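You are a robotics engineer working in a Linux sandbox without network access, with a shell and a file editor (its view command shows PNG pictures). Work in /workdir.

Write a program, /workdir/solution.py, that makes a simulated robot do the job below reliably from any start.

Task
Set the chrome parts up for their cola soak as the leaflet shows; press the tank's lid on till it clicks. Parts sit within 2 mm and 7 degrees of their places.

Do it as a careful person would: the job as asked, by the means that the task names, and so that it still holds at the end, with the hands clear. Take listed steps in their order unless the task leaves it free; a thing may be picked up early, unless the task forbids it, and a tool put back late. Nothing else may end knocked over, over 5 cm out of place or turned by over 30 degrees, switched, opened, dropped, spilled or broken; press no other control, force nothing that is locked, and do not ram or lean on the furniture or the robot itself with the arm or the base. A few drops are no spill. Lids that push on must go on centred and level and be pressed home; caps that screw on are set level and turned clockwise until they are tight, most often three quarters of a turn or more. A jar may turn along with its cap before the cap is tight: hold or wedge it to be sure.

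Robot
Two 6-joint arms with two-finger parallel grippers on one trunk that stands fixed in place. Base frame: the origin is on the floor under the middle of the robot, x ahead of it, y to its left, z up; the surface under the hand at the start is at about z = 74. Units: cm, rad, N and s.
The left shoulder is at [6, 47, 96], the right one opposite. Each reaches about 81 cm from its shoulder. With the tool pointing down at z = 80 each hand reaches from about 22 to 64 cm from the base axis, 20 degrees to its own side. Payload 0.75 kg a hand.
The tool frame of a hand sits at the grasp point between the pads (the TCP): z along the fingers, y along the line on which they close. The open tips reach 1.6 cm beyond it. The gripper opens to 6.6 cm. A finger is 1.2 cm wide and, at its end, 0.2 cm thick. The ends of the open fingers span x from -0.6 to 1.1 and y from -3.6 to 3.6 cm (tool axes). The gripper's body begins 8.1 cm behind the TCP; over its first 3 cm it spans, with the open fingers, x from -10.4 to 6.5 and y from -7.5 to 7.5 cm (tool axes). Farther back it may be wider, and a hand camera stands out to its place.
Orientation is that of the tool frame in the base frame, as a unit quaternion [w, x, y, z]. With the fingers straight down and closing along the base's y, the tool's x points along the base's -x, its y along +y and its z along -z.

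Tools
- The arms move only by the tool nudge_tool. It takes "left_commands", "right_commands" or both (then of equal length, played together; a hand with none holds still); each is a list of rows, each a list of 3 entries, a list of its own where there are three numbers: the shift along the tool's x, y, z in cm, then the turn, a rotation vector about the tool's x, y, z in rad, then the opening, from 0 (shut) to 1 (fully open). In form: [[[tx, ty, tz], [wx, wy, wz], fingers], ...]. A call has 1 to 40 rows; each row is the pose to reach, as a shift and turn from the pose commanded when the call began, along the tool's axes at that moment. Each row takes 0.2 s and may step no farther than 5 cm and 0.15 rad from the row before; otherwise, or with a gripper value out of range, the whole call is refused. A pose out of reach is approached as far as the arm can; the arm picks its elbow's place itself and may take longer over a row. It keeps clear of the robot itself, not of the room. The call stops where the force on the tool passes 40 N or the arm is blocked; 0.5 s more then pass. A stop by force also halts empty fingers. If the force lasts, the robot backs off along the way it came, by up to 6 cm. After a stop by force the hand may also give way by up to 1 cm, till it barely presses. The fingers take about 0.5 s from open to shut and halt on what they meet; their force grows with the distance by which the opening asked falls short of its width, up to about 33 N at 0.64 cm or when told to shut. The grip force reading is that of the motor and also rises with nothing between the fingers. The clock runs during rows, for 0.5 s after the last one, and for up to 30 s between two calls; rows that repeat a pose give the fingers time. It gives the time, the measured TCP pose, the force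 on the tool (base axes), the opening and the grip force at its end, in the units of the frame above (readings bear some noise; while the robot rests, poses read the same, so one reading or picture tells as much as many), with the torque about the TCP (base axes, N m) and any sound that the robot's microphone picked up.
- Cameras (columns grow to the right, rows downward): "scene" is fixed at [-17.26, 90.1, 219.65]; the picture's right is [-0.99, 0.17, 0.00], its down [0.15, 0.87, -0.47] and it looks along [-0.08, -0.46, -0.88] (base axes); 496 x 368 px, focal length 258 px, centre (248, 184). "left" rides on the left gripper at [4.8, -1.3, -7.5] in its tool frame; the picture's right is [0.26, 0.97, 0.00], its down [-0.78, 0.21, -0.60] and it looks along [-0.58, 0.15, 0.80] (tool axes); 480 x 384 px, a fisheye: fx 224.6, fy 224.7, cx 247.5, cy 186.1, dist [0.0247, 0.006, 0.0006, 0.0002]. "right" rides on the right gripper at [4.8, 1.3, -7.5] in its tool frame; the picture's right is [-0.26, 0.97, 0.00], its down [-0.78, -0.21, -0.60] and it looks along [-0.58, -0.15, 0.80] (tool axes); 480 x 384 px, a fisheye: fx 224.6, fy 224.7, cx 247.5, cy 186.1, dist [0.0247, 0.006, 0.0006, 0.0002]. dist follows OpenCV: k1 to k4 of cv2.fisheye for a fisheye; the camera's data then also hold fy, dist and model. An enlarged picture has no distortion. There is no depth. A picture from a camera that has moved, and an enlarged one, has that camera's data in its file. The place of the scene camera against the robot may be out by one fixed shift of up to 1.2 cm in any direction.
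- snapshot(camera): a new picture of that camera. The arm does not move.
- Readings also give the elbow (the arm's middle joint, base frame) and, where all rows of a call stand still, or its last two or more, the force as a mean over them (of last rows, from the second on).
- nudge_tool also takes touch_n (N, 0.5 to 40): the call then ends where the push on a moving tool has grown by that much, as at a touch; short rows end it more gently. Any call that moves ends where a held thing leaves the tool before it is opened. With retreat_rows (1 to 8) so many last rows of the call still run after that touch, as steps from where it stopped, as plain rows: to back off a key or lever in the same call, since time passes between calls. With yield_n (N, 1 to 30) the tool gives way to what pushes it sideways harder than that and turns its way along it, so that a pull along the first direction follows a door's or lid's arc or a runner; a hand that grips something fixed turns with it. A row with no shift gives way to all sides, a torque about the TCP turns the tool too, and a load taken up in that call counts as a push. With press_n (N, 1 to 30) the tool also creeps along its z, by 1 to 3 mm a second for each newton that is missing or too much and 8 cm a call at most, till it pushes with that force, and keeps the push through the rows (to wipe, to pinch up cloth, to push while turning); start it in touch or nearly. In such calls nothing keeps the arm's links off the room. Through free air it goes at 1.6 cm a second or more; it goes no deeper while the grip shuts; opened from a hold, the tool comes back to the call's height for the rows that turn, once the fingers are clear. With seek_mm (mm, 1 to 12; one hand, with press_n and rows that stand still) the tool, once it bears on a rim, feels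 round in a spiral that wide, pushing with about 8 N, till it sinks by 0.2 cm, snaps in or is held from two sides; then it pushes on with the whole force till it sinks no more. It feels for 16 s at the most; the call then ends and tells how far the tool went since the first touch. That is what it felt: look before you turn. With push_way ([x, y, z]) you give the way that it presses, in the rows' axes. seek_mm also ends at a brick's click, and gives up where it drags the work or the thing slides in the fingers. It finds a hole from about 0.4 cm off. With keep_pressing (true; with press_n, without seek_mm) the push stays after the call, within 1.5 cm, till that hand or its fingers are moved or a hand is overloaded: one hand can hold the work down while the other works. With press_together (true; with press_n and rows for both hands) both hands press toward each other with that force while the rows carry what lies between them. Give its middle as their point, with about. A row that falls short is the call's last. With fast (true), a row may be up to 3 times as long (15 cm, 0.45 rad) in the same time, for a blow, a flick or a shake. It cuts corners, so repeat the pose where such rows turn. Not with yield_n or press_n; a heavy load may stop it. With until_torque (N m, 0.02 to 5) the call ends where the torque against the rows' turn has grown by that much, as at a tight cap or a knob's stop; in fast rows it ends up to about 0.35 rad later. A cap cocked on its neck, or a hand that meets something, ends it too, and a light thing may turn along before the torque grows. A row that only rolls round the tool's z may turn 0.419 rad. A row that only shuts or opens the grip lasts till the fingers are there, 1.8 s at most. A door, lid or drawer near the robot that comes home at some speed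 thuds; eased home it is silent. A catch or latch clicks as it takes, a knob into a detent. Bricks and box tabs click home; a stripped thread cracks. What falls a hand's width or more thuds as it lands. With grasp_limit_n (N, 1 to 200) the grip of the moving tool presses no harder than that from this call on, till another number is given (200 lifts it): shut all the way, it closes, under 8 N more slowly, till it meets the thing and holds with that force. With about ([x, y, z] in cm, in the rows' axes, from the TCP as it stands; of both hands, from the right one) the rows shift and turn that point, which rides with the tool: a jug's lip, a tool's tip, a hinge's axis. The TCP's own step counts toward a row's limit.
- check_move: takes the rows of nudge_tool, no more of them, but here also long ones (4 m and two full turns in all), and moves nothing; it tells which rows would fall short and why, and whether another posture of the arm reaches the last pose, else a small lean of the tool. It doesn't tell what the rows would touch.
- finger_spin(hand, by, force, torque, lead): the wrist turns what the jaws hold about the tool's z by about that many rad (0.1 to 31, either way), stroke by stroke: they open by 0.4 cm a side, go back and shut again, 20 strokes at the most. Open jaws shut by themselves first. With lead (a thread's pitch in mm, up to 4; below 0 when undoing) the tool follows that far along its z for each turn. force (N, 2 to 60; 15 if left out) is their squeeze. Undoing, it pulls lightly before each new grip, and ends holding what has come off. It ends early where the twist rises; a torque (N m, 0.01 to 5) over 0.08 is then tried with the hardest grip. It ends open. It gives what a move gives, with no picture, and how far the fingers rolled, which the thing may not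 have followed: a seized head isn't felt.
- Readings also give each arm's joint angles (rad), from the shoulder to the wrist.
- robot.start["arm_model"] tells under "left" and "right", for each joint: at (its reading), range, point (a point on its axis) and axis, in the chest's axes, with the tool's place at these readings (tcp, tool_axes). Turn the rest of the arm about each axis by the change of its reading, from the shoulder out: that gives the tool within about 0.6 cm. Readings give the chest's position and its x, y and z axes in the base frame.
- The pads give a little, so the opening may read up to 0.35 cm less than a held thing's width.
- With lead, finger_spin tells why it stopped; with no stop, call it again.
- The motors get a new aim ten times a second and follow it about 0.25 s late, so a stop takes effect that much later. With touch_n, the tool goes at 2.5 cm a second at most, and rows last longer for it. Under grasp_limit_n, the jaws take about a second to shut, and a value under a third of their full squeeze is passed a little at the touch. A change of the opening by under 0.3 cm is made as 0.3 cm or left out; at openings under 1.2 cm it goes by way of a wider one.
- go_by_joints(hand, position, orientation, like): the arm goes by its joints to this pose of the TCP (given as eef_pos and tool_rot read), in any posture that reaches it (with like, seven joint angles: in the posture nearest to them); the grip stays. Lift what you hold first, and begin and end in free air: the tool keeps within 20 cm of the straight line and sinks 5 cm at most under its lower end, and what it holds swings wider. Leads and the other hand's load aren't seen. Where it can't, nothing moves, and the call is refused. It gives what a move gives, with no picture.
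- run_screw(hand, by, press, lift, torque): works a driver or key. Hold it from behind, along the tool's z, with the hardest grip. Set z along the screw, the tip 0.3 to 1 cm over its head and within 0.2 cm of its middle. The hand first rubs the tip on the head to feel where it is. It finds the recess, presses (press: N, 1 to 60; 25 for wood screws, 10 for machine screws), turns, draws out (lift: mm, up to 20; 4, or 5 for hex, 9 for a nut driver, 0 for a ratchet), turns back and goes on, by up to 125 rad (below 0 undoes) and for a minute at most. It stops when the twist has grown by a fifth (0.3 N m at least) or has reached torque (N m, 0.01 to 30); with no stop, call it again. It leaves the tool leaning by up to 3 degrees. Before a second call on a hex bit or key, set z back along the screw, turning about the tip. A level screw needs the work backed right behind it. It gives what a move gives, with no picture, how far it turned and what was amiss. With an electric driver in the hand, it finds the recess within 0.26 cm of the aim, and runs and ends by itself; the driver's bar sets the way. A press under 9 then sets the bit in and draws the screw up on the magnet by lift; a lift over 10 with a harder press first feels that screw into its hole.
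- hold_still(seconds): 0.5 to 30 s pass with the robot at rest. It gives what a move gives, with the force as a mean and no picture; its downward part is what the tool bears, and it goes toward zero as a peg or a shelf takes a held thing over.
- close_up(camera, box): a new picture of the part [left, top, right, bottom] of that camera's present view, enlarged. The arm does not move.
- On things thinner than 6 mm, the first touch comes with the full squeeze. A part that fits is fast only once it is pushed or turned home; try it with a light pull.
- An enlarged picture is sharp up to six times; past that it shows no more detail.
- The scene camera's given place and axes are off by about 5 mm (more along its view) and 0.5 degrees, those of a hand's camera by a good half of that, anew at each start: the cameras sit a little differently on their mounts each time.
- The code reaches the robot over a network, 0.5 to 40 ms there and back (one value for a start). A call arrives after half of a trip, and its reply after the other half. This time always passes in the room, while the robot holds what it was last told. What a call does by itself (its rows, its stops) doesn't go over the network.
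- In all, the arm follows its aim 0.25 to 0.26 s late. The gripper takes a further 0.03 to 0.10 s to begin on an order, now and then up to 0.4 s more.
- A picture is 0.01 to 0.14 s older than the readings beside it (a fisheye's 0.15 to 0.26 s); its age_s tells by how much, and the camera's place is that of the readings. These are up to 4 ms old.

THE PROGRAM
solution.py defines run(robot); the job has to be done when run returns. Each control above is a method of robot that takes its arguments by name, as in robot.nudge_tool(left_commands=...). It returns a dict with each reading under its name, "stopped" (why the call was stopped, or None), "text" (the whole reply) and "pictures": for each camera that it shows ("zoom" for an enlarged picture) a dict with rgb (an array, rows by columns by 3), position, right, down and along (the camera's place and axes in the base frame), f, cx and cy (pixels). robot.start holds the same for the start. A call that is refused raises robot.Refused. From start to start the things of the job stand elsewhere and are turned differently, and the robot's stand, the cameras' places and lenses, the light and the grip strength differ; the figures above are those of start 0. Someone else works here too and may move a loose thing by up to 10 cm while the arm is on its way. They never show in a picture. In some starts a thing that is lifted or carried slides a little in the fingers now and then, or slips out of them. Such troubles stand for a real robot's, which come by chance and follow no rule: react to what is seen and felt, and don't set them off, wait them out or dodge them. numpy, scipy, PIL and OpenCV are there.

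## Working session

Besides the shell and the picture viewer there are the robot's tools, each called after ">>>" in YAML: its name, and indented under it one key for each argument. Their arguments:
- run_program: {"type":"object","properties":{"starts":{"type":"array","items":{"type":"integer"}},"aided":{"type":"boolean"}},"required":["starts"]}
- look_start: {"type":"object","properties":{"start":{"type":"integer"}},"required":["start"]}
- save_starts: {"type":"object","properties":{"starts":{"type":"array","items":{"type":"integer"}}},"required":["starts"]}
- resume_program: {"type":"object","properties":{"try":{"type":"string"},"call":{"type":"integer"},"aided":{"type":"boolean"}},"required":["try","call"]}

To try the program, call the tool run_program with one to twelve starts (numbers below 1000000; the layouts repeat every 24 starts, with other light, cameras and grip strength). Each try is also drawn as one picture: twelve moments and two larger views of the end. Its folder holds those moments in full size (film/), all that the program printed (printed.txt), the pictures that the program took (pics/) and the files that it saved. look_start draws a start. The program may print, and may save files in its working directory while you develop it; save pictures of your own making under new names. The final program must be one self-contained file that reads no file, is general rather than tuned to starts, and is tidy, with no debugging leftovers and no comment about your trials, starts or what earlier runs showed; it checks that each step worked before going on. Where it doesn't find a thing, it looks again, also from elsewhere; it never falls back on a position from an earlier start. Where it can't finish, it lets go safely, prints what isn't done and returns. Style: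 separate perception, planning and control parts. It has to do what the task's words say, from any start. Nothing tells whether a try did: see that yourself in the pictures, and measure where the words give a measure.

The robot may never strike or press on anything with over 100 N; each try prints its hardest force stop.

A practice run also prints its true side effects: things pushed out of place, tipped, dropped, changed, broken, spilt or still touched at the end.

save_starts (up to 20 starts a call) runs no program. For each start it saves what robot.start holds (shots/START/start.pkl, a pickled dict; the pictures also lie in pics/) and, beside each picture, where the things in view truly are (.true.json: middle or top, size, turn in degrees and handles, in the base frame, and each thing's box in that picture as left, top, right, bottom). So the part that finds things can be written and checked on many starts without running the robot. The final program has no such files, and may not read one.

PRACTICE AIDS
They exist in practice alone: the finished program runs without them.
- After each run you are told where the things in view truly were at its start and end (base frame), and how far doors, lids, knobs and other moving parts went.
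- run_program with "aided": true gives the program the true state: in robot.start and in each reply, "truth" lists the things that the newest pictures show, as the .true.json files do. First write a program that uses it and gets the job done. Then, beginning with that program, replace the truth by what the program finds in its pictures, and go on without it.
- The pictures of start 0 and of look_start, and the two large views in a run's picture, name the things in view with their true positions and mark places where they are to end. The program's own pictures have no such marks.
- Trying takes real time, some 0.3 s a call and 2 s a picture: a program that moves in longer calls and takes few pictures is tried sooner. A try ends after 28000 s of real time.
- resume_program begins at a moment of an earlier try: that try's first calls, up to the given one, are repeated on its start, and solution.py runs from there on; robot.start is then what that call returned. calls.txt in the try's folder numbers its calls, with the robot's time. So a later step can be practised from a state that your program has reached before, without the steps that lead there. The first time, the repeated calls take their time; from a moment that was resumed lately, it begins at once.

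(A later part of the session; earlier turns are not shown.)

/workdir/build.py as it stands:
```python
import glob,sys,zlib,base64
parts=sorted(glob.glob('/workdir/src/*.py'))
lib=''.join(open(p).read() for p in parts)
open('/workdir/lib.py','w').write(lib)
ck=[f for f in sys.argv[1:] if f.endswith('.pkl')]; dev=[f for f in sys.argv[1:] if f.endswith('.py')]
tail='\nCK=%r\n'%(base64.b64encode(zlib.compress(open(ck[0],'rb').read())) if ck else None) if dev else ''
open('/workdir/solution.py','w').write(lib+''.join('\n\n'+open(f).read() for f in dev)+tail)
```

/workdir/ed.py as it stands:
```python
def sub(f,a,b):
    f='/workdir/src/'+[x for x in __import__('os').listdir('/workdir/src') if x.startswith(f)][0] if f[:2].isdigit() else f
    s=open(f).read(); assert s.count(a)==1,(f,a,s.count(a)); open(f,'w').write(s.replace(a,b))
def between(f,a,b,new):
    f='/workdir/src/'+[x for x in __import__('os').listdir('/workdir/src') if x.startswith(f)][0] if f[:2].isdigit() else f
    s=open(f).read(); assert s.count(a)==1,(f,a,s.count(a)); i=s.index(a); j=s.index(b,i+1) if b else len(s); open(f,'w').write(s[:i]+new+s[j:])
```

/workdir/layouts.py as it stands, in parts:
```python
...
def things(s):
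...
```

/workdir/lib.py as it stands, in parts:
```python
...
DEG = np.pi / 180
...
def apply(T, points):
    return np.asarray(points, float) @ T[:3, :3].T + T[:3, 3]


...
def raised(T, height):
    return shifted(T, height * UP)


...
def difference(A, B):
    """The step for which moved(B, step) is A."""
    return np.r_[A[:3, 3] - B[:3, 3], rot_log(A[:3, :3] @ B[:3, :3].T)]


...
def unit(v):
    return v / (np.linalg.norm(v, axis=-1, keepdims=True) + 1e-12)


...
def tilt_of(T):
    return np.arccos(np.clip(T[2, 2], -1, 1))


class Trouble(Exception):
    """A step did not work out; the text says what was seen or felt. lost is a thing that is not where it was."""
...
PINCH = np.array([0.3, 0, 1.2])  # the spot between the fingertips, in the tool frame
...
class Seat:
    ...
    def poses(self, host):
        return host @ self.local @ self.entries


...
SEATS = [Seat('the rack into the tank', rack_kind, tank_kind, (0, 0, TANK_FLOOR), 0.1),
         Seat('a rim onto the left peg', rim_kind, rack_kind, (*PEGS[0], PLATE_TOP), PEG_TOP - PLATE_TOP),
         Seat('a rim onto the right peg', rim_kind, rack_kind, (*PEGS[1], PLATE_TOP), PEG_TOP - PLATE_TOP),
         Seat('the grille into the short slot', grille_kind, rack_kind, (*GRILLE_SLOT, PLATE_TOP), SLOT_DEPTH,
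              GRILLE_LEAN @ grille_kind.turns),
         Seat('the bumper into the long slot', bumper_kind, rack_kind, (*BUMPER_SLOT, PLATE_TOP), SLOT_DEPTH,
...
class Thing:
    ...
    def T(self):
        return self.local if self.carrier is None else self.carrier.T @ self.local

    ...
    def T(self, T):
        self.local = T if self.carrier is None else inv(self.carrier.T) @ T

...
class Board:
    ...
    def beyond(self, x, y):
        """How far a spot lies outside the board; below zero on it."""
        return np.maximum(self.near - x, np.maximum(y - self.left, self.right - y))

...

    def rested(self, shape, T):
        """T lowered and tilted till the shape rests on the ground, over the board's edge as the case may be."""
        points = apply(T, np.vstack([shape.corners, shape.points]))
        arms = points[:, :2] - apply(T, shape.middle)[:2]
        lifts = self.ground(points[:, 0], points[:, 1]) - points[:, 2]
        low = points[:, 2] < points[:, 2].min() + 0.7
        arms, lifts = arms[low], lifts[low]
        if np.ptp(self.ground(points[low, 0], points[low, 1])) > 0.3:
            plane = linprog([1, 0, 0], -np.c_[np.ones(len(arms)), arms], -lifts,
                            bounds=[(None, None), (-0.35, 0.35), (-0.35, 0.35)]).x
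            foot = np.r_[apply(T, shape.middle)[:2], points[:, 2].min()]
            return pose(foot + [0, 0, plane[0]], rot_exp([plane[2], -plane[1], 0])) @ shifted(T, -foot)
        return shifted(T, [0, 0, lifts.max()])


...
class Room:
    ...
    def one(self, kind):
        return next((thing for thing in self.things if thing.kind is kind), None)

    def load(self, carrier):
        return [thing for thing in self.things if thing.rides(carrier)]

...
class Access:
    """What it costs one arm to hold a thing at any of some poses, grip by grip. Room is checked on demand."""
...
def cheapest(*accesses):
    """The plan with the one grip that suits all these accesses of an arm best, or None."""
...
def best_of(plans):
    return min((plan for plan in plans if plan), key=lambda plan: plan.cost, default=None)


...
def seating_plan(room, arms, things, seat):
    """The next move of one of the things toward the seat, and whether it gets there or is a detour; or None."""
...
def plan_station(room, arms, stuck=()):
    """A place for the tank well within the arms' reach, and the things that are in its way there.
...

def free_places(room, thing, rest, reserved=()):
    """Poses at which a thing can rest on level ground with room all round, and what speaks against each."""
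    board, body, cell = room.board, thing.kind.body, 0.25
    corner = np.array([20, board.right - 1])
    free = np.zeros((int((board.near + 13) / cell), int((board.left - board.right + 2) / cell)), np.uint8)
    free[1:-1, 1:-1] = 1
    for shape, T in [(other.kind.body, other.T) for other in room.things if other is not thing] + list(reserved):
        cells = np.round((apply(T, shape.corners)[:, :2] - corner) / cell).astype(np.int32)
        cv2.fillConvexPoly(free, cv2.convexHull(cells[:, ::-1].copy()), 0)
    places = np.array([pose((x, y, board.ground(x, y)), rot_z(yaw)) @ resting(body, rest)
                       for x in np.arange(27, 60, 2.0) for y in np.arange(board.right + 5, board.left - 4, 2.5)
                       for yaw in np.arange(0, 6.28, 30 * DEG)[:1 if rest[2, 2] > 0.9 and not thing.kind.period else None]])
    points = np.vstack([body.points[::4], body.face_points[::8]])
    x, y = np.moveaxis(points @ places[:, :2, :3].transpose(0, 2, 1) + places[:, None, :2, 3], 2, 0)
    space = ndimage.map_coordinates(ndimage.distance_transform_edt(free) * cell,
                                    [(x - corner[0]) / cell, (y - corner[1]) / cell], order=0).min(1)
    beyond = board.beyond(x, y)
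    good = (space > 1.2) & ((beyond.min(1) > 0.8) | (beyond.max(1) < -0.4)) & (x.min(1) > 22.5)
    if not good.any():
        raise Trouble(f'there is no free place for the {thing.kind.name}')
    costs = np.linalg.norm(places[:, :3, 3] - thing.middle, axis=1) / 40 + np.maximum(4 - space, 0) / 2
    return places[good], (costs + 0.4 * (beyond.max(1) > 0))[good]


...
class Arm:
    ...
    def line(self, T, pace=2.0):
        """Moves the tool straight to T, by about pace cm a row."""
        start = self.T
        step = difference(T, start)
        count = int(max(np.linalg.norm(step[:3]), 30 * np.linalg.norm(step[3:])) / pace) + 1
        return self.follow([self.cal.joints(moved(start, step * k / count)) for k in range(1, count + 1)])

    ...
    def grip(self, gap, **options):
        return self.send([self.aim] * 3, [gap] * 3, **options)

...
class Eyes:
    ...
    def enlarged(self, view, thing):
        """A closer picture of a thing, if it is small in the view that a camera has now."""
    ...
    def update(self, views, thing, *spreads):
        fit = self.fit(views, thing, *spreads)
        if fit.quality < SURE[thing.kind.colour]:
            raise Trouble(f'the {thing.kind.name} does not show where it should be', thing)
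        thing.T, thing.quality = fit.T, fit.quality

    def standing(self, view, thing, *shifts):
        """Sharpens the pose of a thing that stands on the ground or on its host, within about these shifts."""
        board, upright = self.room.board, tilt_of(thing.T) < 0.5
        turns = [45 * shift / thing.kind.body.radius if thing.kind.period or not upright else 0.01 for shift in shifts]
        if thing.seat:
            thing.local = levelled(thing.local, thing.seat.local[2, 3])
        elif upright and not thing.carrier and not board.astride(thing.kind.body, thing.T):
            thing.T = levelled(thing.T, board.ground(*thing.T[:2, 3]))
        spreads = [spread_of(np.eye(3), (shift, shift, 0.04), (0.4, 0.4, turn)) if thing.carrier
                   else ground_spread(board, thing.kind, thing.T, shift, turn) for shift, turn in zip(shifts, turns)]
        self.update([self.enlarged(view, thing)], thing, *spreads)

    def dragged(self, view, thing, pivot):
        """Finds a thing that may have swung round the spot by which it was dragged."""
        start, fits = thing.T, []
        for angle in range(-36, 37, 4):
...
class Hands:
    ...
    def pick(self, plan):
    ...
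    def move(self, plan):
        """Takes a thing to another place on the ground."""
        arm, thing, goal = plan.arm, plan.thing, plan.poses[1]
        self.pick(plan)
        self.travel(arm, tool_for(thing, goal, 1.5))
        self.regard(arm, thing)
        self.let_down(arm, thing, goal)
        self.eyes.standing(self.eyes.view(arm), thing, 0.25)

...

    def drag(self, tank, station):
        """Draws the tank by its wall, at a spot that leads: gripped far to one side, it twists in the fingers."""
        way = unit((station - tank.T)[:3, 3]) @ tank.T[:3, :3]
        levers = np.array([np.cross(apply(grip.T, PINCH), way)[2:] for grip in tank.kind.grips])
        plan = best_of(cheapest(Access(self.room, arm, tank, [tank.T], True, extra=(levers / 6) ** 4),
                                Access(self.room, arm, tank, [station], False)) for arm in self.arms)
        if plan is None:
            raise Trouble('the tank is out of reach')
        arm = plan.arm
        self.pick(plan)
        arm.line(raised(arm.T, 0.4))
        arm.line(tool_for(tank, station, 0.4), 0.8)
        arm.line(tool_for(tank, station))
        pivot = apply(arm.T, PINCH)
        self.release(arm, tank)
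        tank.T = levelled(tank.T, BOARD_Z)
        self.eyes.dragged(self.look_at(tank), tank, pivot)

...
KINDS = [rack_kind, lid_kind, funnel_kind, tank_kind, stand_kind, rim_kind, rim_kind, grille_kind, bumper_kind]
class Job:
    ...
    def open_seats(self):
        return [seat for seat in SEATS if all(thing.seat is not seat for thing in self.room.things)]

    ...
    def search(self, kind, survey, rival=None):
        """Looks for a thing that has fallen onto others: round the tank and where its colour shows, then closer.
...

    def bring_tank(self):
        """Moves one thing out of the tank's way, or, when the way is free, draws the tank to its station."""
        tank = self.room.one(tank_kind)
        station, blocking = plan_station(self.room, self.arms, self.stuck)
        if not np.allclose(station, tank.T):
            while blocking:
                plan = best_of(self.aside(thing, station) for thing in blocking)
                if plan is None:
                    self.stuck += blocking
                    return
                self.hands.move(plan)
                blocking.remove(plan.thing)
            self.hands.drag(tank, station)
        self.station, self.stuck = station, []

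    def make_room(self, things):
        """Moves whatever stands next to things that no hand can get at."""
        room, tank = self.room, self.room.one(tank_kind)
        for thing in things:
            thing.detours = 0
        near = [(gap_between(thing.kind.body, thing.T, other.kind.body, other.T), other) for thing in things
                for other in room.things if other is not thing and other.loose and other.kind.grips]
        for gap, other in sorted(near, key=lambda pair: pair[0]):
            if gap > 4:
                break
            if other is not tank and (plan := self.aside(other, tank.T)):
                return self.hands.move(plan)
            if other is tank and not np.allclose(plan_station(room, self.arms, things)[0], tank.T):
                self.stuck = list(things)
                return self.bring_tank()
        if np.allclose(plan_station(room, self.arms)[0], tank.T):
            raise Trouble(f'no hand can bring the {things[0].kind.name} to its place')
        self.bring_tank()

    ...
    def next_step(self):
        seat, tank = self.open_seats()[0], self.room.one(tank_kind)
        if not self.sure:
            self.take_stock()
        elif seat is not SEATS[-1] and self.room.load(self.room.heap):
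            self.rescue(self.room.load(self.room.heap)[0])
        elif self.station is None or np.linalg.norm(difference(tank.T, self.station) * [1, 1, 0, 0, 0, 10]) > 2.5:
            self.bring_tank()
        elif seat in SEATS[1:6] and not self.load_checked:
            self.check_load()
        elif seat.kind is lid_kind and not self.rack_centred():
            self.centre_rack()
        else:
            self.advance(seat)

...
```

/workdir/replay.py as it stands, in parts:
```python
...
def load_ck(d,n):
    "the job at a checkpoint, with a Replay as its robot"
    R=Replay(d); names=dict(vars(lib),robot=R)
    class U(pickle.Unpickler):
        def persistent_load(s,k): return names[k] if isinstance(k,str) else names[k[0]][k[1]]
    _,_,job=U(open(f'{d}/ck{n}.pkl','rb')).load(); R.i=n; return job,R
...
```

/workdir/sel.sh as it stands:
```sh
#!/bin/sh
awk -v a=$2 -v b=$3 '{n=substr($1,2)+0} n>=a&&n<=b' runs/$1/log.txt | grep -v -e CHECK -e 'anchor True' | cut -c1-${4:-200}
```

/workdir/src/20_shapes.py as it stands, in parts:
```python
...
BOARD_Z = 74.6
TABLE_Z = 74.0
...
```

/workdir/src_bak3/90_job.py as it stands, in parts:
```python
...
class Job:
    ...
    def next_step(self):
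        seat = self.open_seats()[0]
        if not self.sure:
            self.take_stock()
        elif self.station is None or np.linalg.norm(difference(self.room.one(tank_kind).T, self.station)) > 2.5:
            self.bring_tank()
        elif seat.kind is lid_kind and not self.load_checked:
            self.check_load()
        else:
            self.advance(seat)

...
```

```bash
cd /workdir && cat src/45_detect.py | sed -n 28,92p; grep -n "def resting" -A6 src/*.py | cut -d- -f3-; grep -n "def levelled" -A6 src/*.py | cut -d- -f3-; cat > q53.py <<'E'
from replay import *
for d in sorted(glob.glob('runs/04[0-2]*')):
    cks=sorted(int(re.search(r'ck(\d+)',f)[1]) for f in glob.glob(d+'/ck*.pkl'))[1:]
    job,R=load_ck(d,cks[0]); B=job.room.board; K={k.name:k for k in KINDS}; out=[]
    for f in pickle.load(open(d+'/fits.pkl','rb')):
        if f['name'] in K and f['q']>.3 and f['name']!='tank':
            x,y,z=apply(f['T'],K[f['name']].body.corners).T; s=(np.where(B.beyond(x,y)<-.5,BOARD_Z,TABLE_Z)-z).max()
            if s>.15 and (not out or out[-1][0]!=f['n']): out.append((f['n'],f['name'],round(float(s),2),int(tilt_of(f['T'])/DEG)))
    if out: print(d[5:],out)
E
python3 q53.py
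```

```text
    rings = np.array([np.c_[r * np.cos(angles), r * np.sin(angles), np.full(80, 0.85)] for r in (0.75, 0.95, 1.15, 1.35)])
    points = apply(T, RIM.middle) + np.sign(T[2, 2]) * rings @ T[:3, :3].T
    power = abs(np.fft.rfft(sample(edge_features(view), view.project(points))[..., 0].mean(0)) / 80) ** 2
    return power[[5, 10, 15]].sum() > 0.45 * (power[3:20].sum() + 1e-4)


def free_spots(overhead, board, things):
    """Which spots of the work area are not covered by the things."""
    free = ((overhead.spots[..., 0] < board.near + 30) & (overhead.spots[..., 1] > board.right)).astype(np.uint8)
    for thing in things:
        cells = (apply(thing.T, thing.kind.body.corners)[:, 1::-1] - overhead.spots[0, 0, 1::-1]) / Overhead.CELL
        cv2.fillConvexPoly(free, cv2.convexHull(np.round(cells).astype(np.int32)), 0)
    return free > 0


def fit_in_survey(views, board, kind, T):
    """Fits a thing that rests near T in the views that show it best."""
    views = clearest_views(views, kind.coarse, T, 4)
    fit = fit_shape(kind.coarse, T, views, ground_spread(board, kind, T, 0.2, 15 / kind.body.radius), starts=2)
    if kind.colour == 'grey':
        fit.quality *= min(1, chrome_share(views, kind.coarse, fit.T) / 0.7)
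    return fit


def relocated(views, board, thing):
    """The best fit of a thing that is as high as it was, but may stand anywhere."""
    overhead = Overhead(views, board)
    guesses = overhead.matches(thing.kind, np.eye(3), free_spots(overhead, board, []), 4, thing.T[2, 3] - BOARD_Z)
    return max((fit_in_survey(views, board, thing.kind, T) for T in guesses + [thing.T]), key=lambda fit: fit.quality)


def candidates(overhead, board, kind, known, refuted):
    """Fitted poses at which a thing of a kind may lie clear of the known things, the best first."""
    free, fits = free_spots(overhead, board, known), []
    refuted = [thing for thing in refuted if thing.kind is kind]
    for rest in kind.rests:
        for T in overhead.matches(kind, rest, free, len(refuted) + (5 if kind.colour == 'grey' else 2)):
            guesses = [board.rested(kind.body, T)]
            if board.astride(kind.body, T):
                guesses.append(raised(T, BOARD_Z - apply(T, kind.body.corners)[:, 2].min()))
            fit = max((fit_in_survey(overhead.views, board, kind, guess) for guess in guesses), key=lambda fit: fit.quality)
            fit.quality *= 1 if rest[2, 2] > 0.1 else 0.6 if kind is rim_kind else 0.85
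            tried = any(np.linalg.norm(apply(fit.T, kind.body.middle) - thing.middle) < 0.6
                        and abs(fit.T[2, 2] - thing.T[2, 2]) < 0.5 for thing in refuted)
            clear = all(gap_between(kind.body, fit.T, thing.kind.body, thing.T) > -0.2 for thing in known)
            if fit.quality > 0.15 and clear and not tried:
                fits.append(fit)
    return sorted(fits, key=lambda fit: -fit.quality)[:6]


def detect(views, board, kinds, known, refuted=()):
    """The things of these kinds that the views show. Chrome parts look alike, so they are shared out together."""
    overhead, things = Overhead(views, board), []
    chrome = [kind for kind in kinds if kind.colour == 'grey']
    for kind in kinds:
        for fit in candidates(overhead, board, kind, known + things, refuted)[:1] if kind not in chrome else ():
            things.append(Thing(kind, fit.T))
    found = {kind: candidates(overhead, board, kind, known + things, refuted) for kind in set(chrome)}
    clash = {(a, b) for (first, a), (second, b)
             in itertools.product([(kind, fit) for kind in found for fit in found[kind]], repeat=2)
             if a is b or gap_between(first.body, a.T, second.body, b.T) < -0.2}
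    choices = itertools.product(*(found[kind] + [None] for kind in chrome))
    best = max((fits for fits in choices if clash.isdisjoint(itertools.combinations(fits, 2))),
               key=lambda fits: sum(fit.quality for fit in fits if fit))
    return things + [Thing(kind, fit.T) for kind, fit in zip(chrome, best) if fit]
src/20_shapes.py:153:def resting(shape, rotation):
    """The pose in which a shape, turned so, stands on z = 0 with its middle over the origin."""
    return pose(-np.r_[(rotation @ shape.middle)[:2], (shape.corners @ rotation[2]).min()], rotation)


def gap_between(first, A, second, B):
    """About how far two shapes at the poses A and B are apart; below zero where they overlap."""
src/10_geometry.py:83:def levelled(T, z):
    return pose((T[0, 3], T[1, 3], z), rot_z(yaw_of(T)))


def unit(v):
    return v / (np.linalg.norm(v, axis=-1, keepdims=True) + 1e-12)

040_start107 [(65, 'grille', 0.16, 8), (78, 'grille', 0.15, 5)]
040_start108 [(785, 'funnel', 0.16, 62)]
040_start111 [(71, 'bumper', 0.24, 2), (77, 'grille', 0.18, 2), (376, 'bumper', 0.46, 1)]
040_start116 [(69, 'bumper', 0.27, 3), (74, 'bumper', 0.24, 1)]
041_start118 [(619, 'funnel', 0.18, 61)]
041_start120 [(63, 'grille', 0.17, 5), (212, 'rim', 0.2, 5)]
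041_start123 [(444, 'bumper', 0.33, 2)]
042_start125 [(566, 'funnel', 0.22, 62)]
042_start129 [(70, 'bumper', 0.41, 95), (275, 'rim', 0.2, 5)]
042_start130 [(71, 'bumper', 0.23, 10)]
042_start132 [(665, 'funnel', 0.16, 62)]
042_start135 [(77, 'grille', 0.22, 3)]
042_start136 [(70, 'bumper', 0.18, 5)]
```

```bash
cd /workdir && cat > e8.py <<'E'
from ed import *
sub('40','''    def rested(self, shape, T):
''','''    def surfaced(self, shape, T):
        """T, raised if the shape lies in the ground there."""
        x, y, z = apply(T, shape.corners).T
        return raised(T, max(0, (np.where(self.beyond(x, y) < -0.5, BOARD_Z, TABLE_Z) - z).max() - 0.1))

    def rested(self, shape, T):
''')
sub('75','''        self.update([self.enlarged(view, thing)], thing, *spreads)

    def dragged(''','''        self.update([self.enlarged(view, thing)], thing, *spreads)
        if not upright and not thing.carrier:
            thing.T = board.surfaced(thing.kind.body, thing.T)

    def dragged(''')
between('80','''    def drag(self, tank, station):''','''        self.pick(plan)
        arm.line(raised(arm.T, 0.4))''','''    def drag(self, plan):
        """Draws the tank by its wall to its station."""
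        arm, tank, station = plan.arm, plan.thing, plan.poses[1]
''')
sub('65','''def free_places(''','''def drag_plan(room, arms, station):
    """How to draw the tank to a station: by a spot that leads. Gripped far to one side, it twists in the fingers."""
    tank = room.one(tank_kind)
    way = unit((station - tank.T)[:3, 3]) @ tank.T[:3, :3]
    levers = np.array([np.cross(apply(grip.T, PINCH), way)[2:] for grip in tank.kind.grips])
    return best_of(cheapest(Access(room, arm, tank, [tank.T], True, extra=(levers / 6) ** 4),
                            Access(room, arm, tank, [station], False)) for arm in arms)


def free_places(''')
sub('90','''            self.hands.drag(tank, station)
''','''            plan = drag_plan(self.room, self.arms, station)
            if plan is None:
                self.station = tank.T
                raise Trouble('no hand can get at the tank')
            self.hands.drag(plan)
''')
sub('90','''            raise Trouble(f'no hand can bring the {things[0].kind.name} to its place')
''','''            raise Trouble(f'no hand can bring the {things[0].kind.name} to its place', things[0])
''')
sub('90','''        elif self.station is None or np.linalg.norm(difference(tank.T, self.station) * [1, 1, 0, 0, 0, 10]) > 2.5:
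''','''        elif seat is not SEATS[-1] and not self.at_station():
''')
sub('90','''        seat, tank = self.open_seats()[0], self.room.one(tank_kind)
        if not self.sure''','''        seat = self.open_seats()[0]
        if not self.sure''')
sub('90','''    def bring_tank(self):''','''    def at_station(self):
        """Whether the tank stands where it was meant to; once it is loaded, it is left there if at all possible."""
        tank = self.room.one(tank_kind)
        return self.station is not None and (np.linalg.norm(difference(tank.T, self.station) * [1, 1, 0, 0, 0, 10])
                                             < (4.5 if self.room.load(tank) else 2.5))

    def bring_tank(self):''')
E
python3 e8.py && python3 build.py dev.py t_a.py && python3 - <<'E'
from replay import *
job,R=load_ck('runs/042_start129',452); room=job.room; b=room.one(bumper_kind); b.T=room.board.surfaced(b.kind.body,b.T); print(b.T[2,3])
p,a=seating_plan(room,job.arms,[b],SEATS[4]); print(p and (p.cost,p.arm.side,p.offer and p.offer.arm.side),a)
job,R=load_ck('runs/042_start134',609); t=job.room.one(tank_kind); print(difference(t.T,job.station),job.at_station())
job,R=load_ck('runs/042_start134',68); s,b=plan_station(job.room,job.arms); print(drag_plan(job.room,job.arms,s).cost, s[:3,3])
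E
./sel.sh 042_start134 136 165 120 | grep -v "fit tank q0.[012]" | head -30; grep -h "fit tank" runs/042_start134/log.txt | tail -12 | cut -c1-100
```

```text
74.92032179321097
(np.float64(3.267281366107652), 'left', 'right') False
[-1.17 -2.33  0.    0.    0.    0.02] True
0.9970940711040078 [45.1 -6.  74.6]
[136] fit grille q0.41 seen 43 (0.2 -0.6 0.1 mm; -0.1 -0.1 0.1 deg)
[136] drag tank 
[136] pick right tank 1.0 tilt 20
[140] fit tank q0.82 seen 50 (-0.2 0.2 -0.2 mm; -0.0 0.3 -0.0 deg)
[140] fit tank q0.82 seen 50 (-0.2 0.2 -0.2 mm; -0.0 0.3 -0.0 deg)
[142] settle 0 0.10 (-0.5 -0.3 -1.9 mm; -0.3 -0.1 -0.2 deg)
[143] settle 1 0.09 (-0.2 -0.1 -2.1 mm; -0.5 0.3 -0.3 deg)
[144] settle 1 0.05 (0.3 -0.2 -0.0 mm; -0.8 0.2 0.1 deg)
[149] release right tank
[158] fit tank q0.67 seen 93 (-3.3 3.0 -0.9 mm; -0.1 0.0 3.5 deg)
[158] fit tank q0.67 seen 93 (0.8 -0.6 -0.9 mm; -0.1 0.0 -0.4 deg)
[158] fit tank q0.67 seen 93 (5.2 -3.9 -0.9 mm; -0.1 0.0 -4.4 deg)
[158] fit tank q0.33 seen 92 (6.6 -3.7 -1.4 mm; -1.2 1.2 -7.0 deg)
[158] fit tank q0.67 seen 93 (0.0 0.0 -0.0 mm; 0.0 -0.0 -0.0 deg)
[158] STATE 
[158] pick left rack 1.3 tilt 36
[164] fit rack q0.72 seen 205 (-0.1 0.1 0.1 mm; 0.1 -0.2 -0.0 deg)
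[164] fit rack q0.72 seen 205 (-0.1 0.1 0.1 mm; 0.1 -0.2 -0.0 deg)
[158] fit tank q0.67 seen 93 (0.0 0.0 -0.0 mm; 0.0 -0.0 -0.0 deg)
[187] fit tank q0.72 seen 39 (-0.3 0.2 0.1 mm; -0.0 -0.2 0.0 deg)
[196] fit tank q0.70 seen 37 (0.0 -0.0 -0.0 mm; -0.1 -0.0 -0.1 deg)
[213] fit tank q0.61 seen 194 (-0.1 0.0 -0.0 mm; 0.2 0.1 -0.1 deg)
[274] fit tank q0.67 seen 183 (0.1 -0.3 -0.0 mm; -0.2 0.2 0.1 deg)
[379] fit tank q0.55 seen 187 (-0.1 0.2 0.2 mm; 0.1 -0.1 -0.1 deg)
[434] fit tank q0.68 seen 184 (0.1 -0.1 -0.1 mm; -0.0 0.1 0.1 deg)
[500] fit tank q0.56 seen 189 (0.0 0.1 0.1 mm; 0.1 -0.3 -0.1 deg)
[518] fit tank q0.53 seen 35 (0.2 -0.3 0.3 mm; 0.1 -0.2 -0.0 deg)
[528] fit tank q0.50 seen 32 (-0.2 -0.1 0.2 mm; 0.1 0.1 -0.1 deg)
[544] fit tank q0.67 seen 183 (-0.0 0.3 -0.6 mm; -0.2 0.3 0.2 deg)
[556] fit tank q0.54 seen 361 (-0.0 0.1 0.2 mm; 0.1 0.1 -0.0 deg)
```

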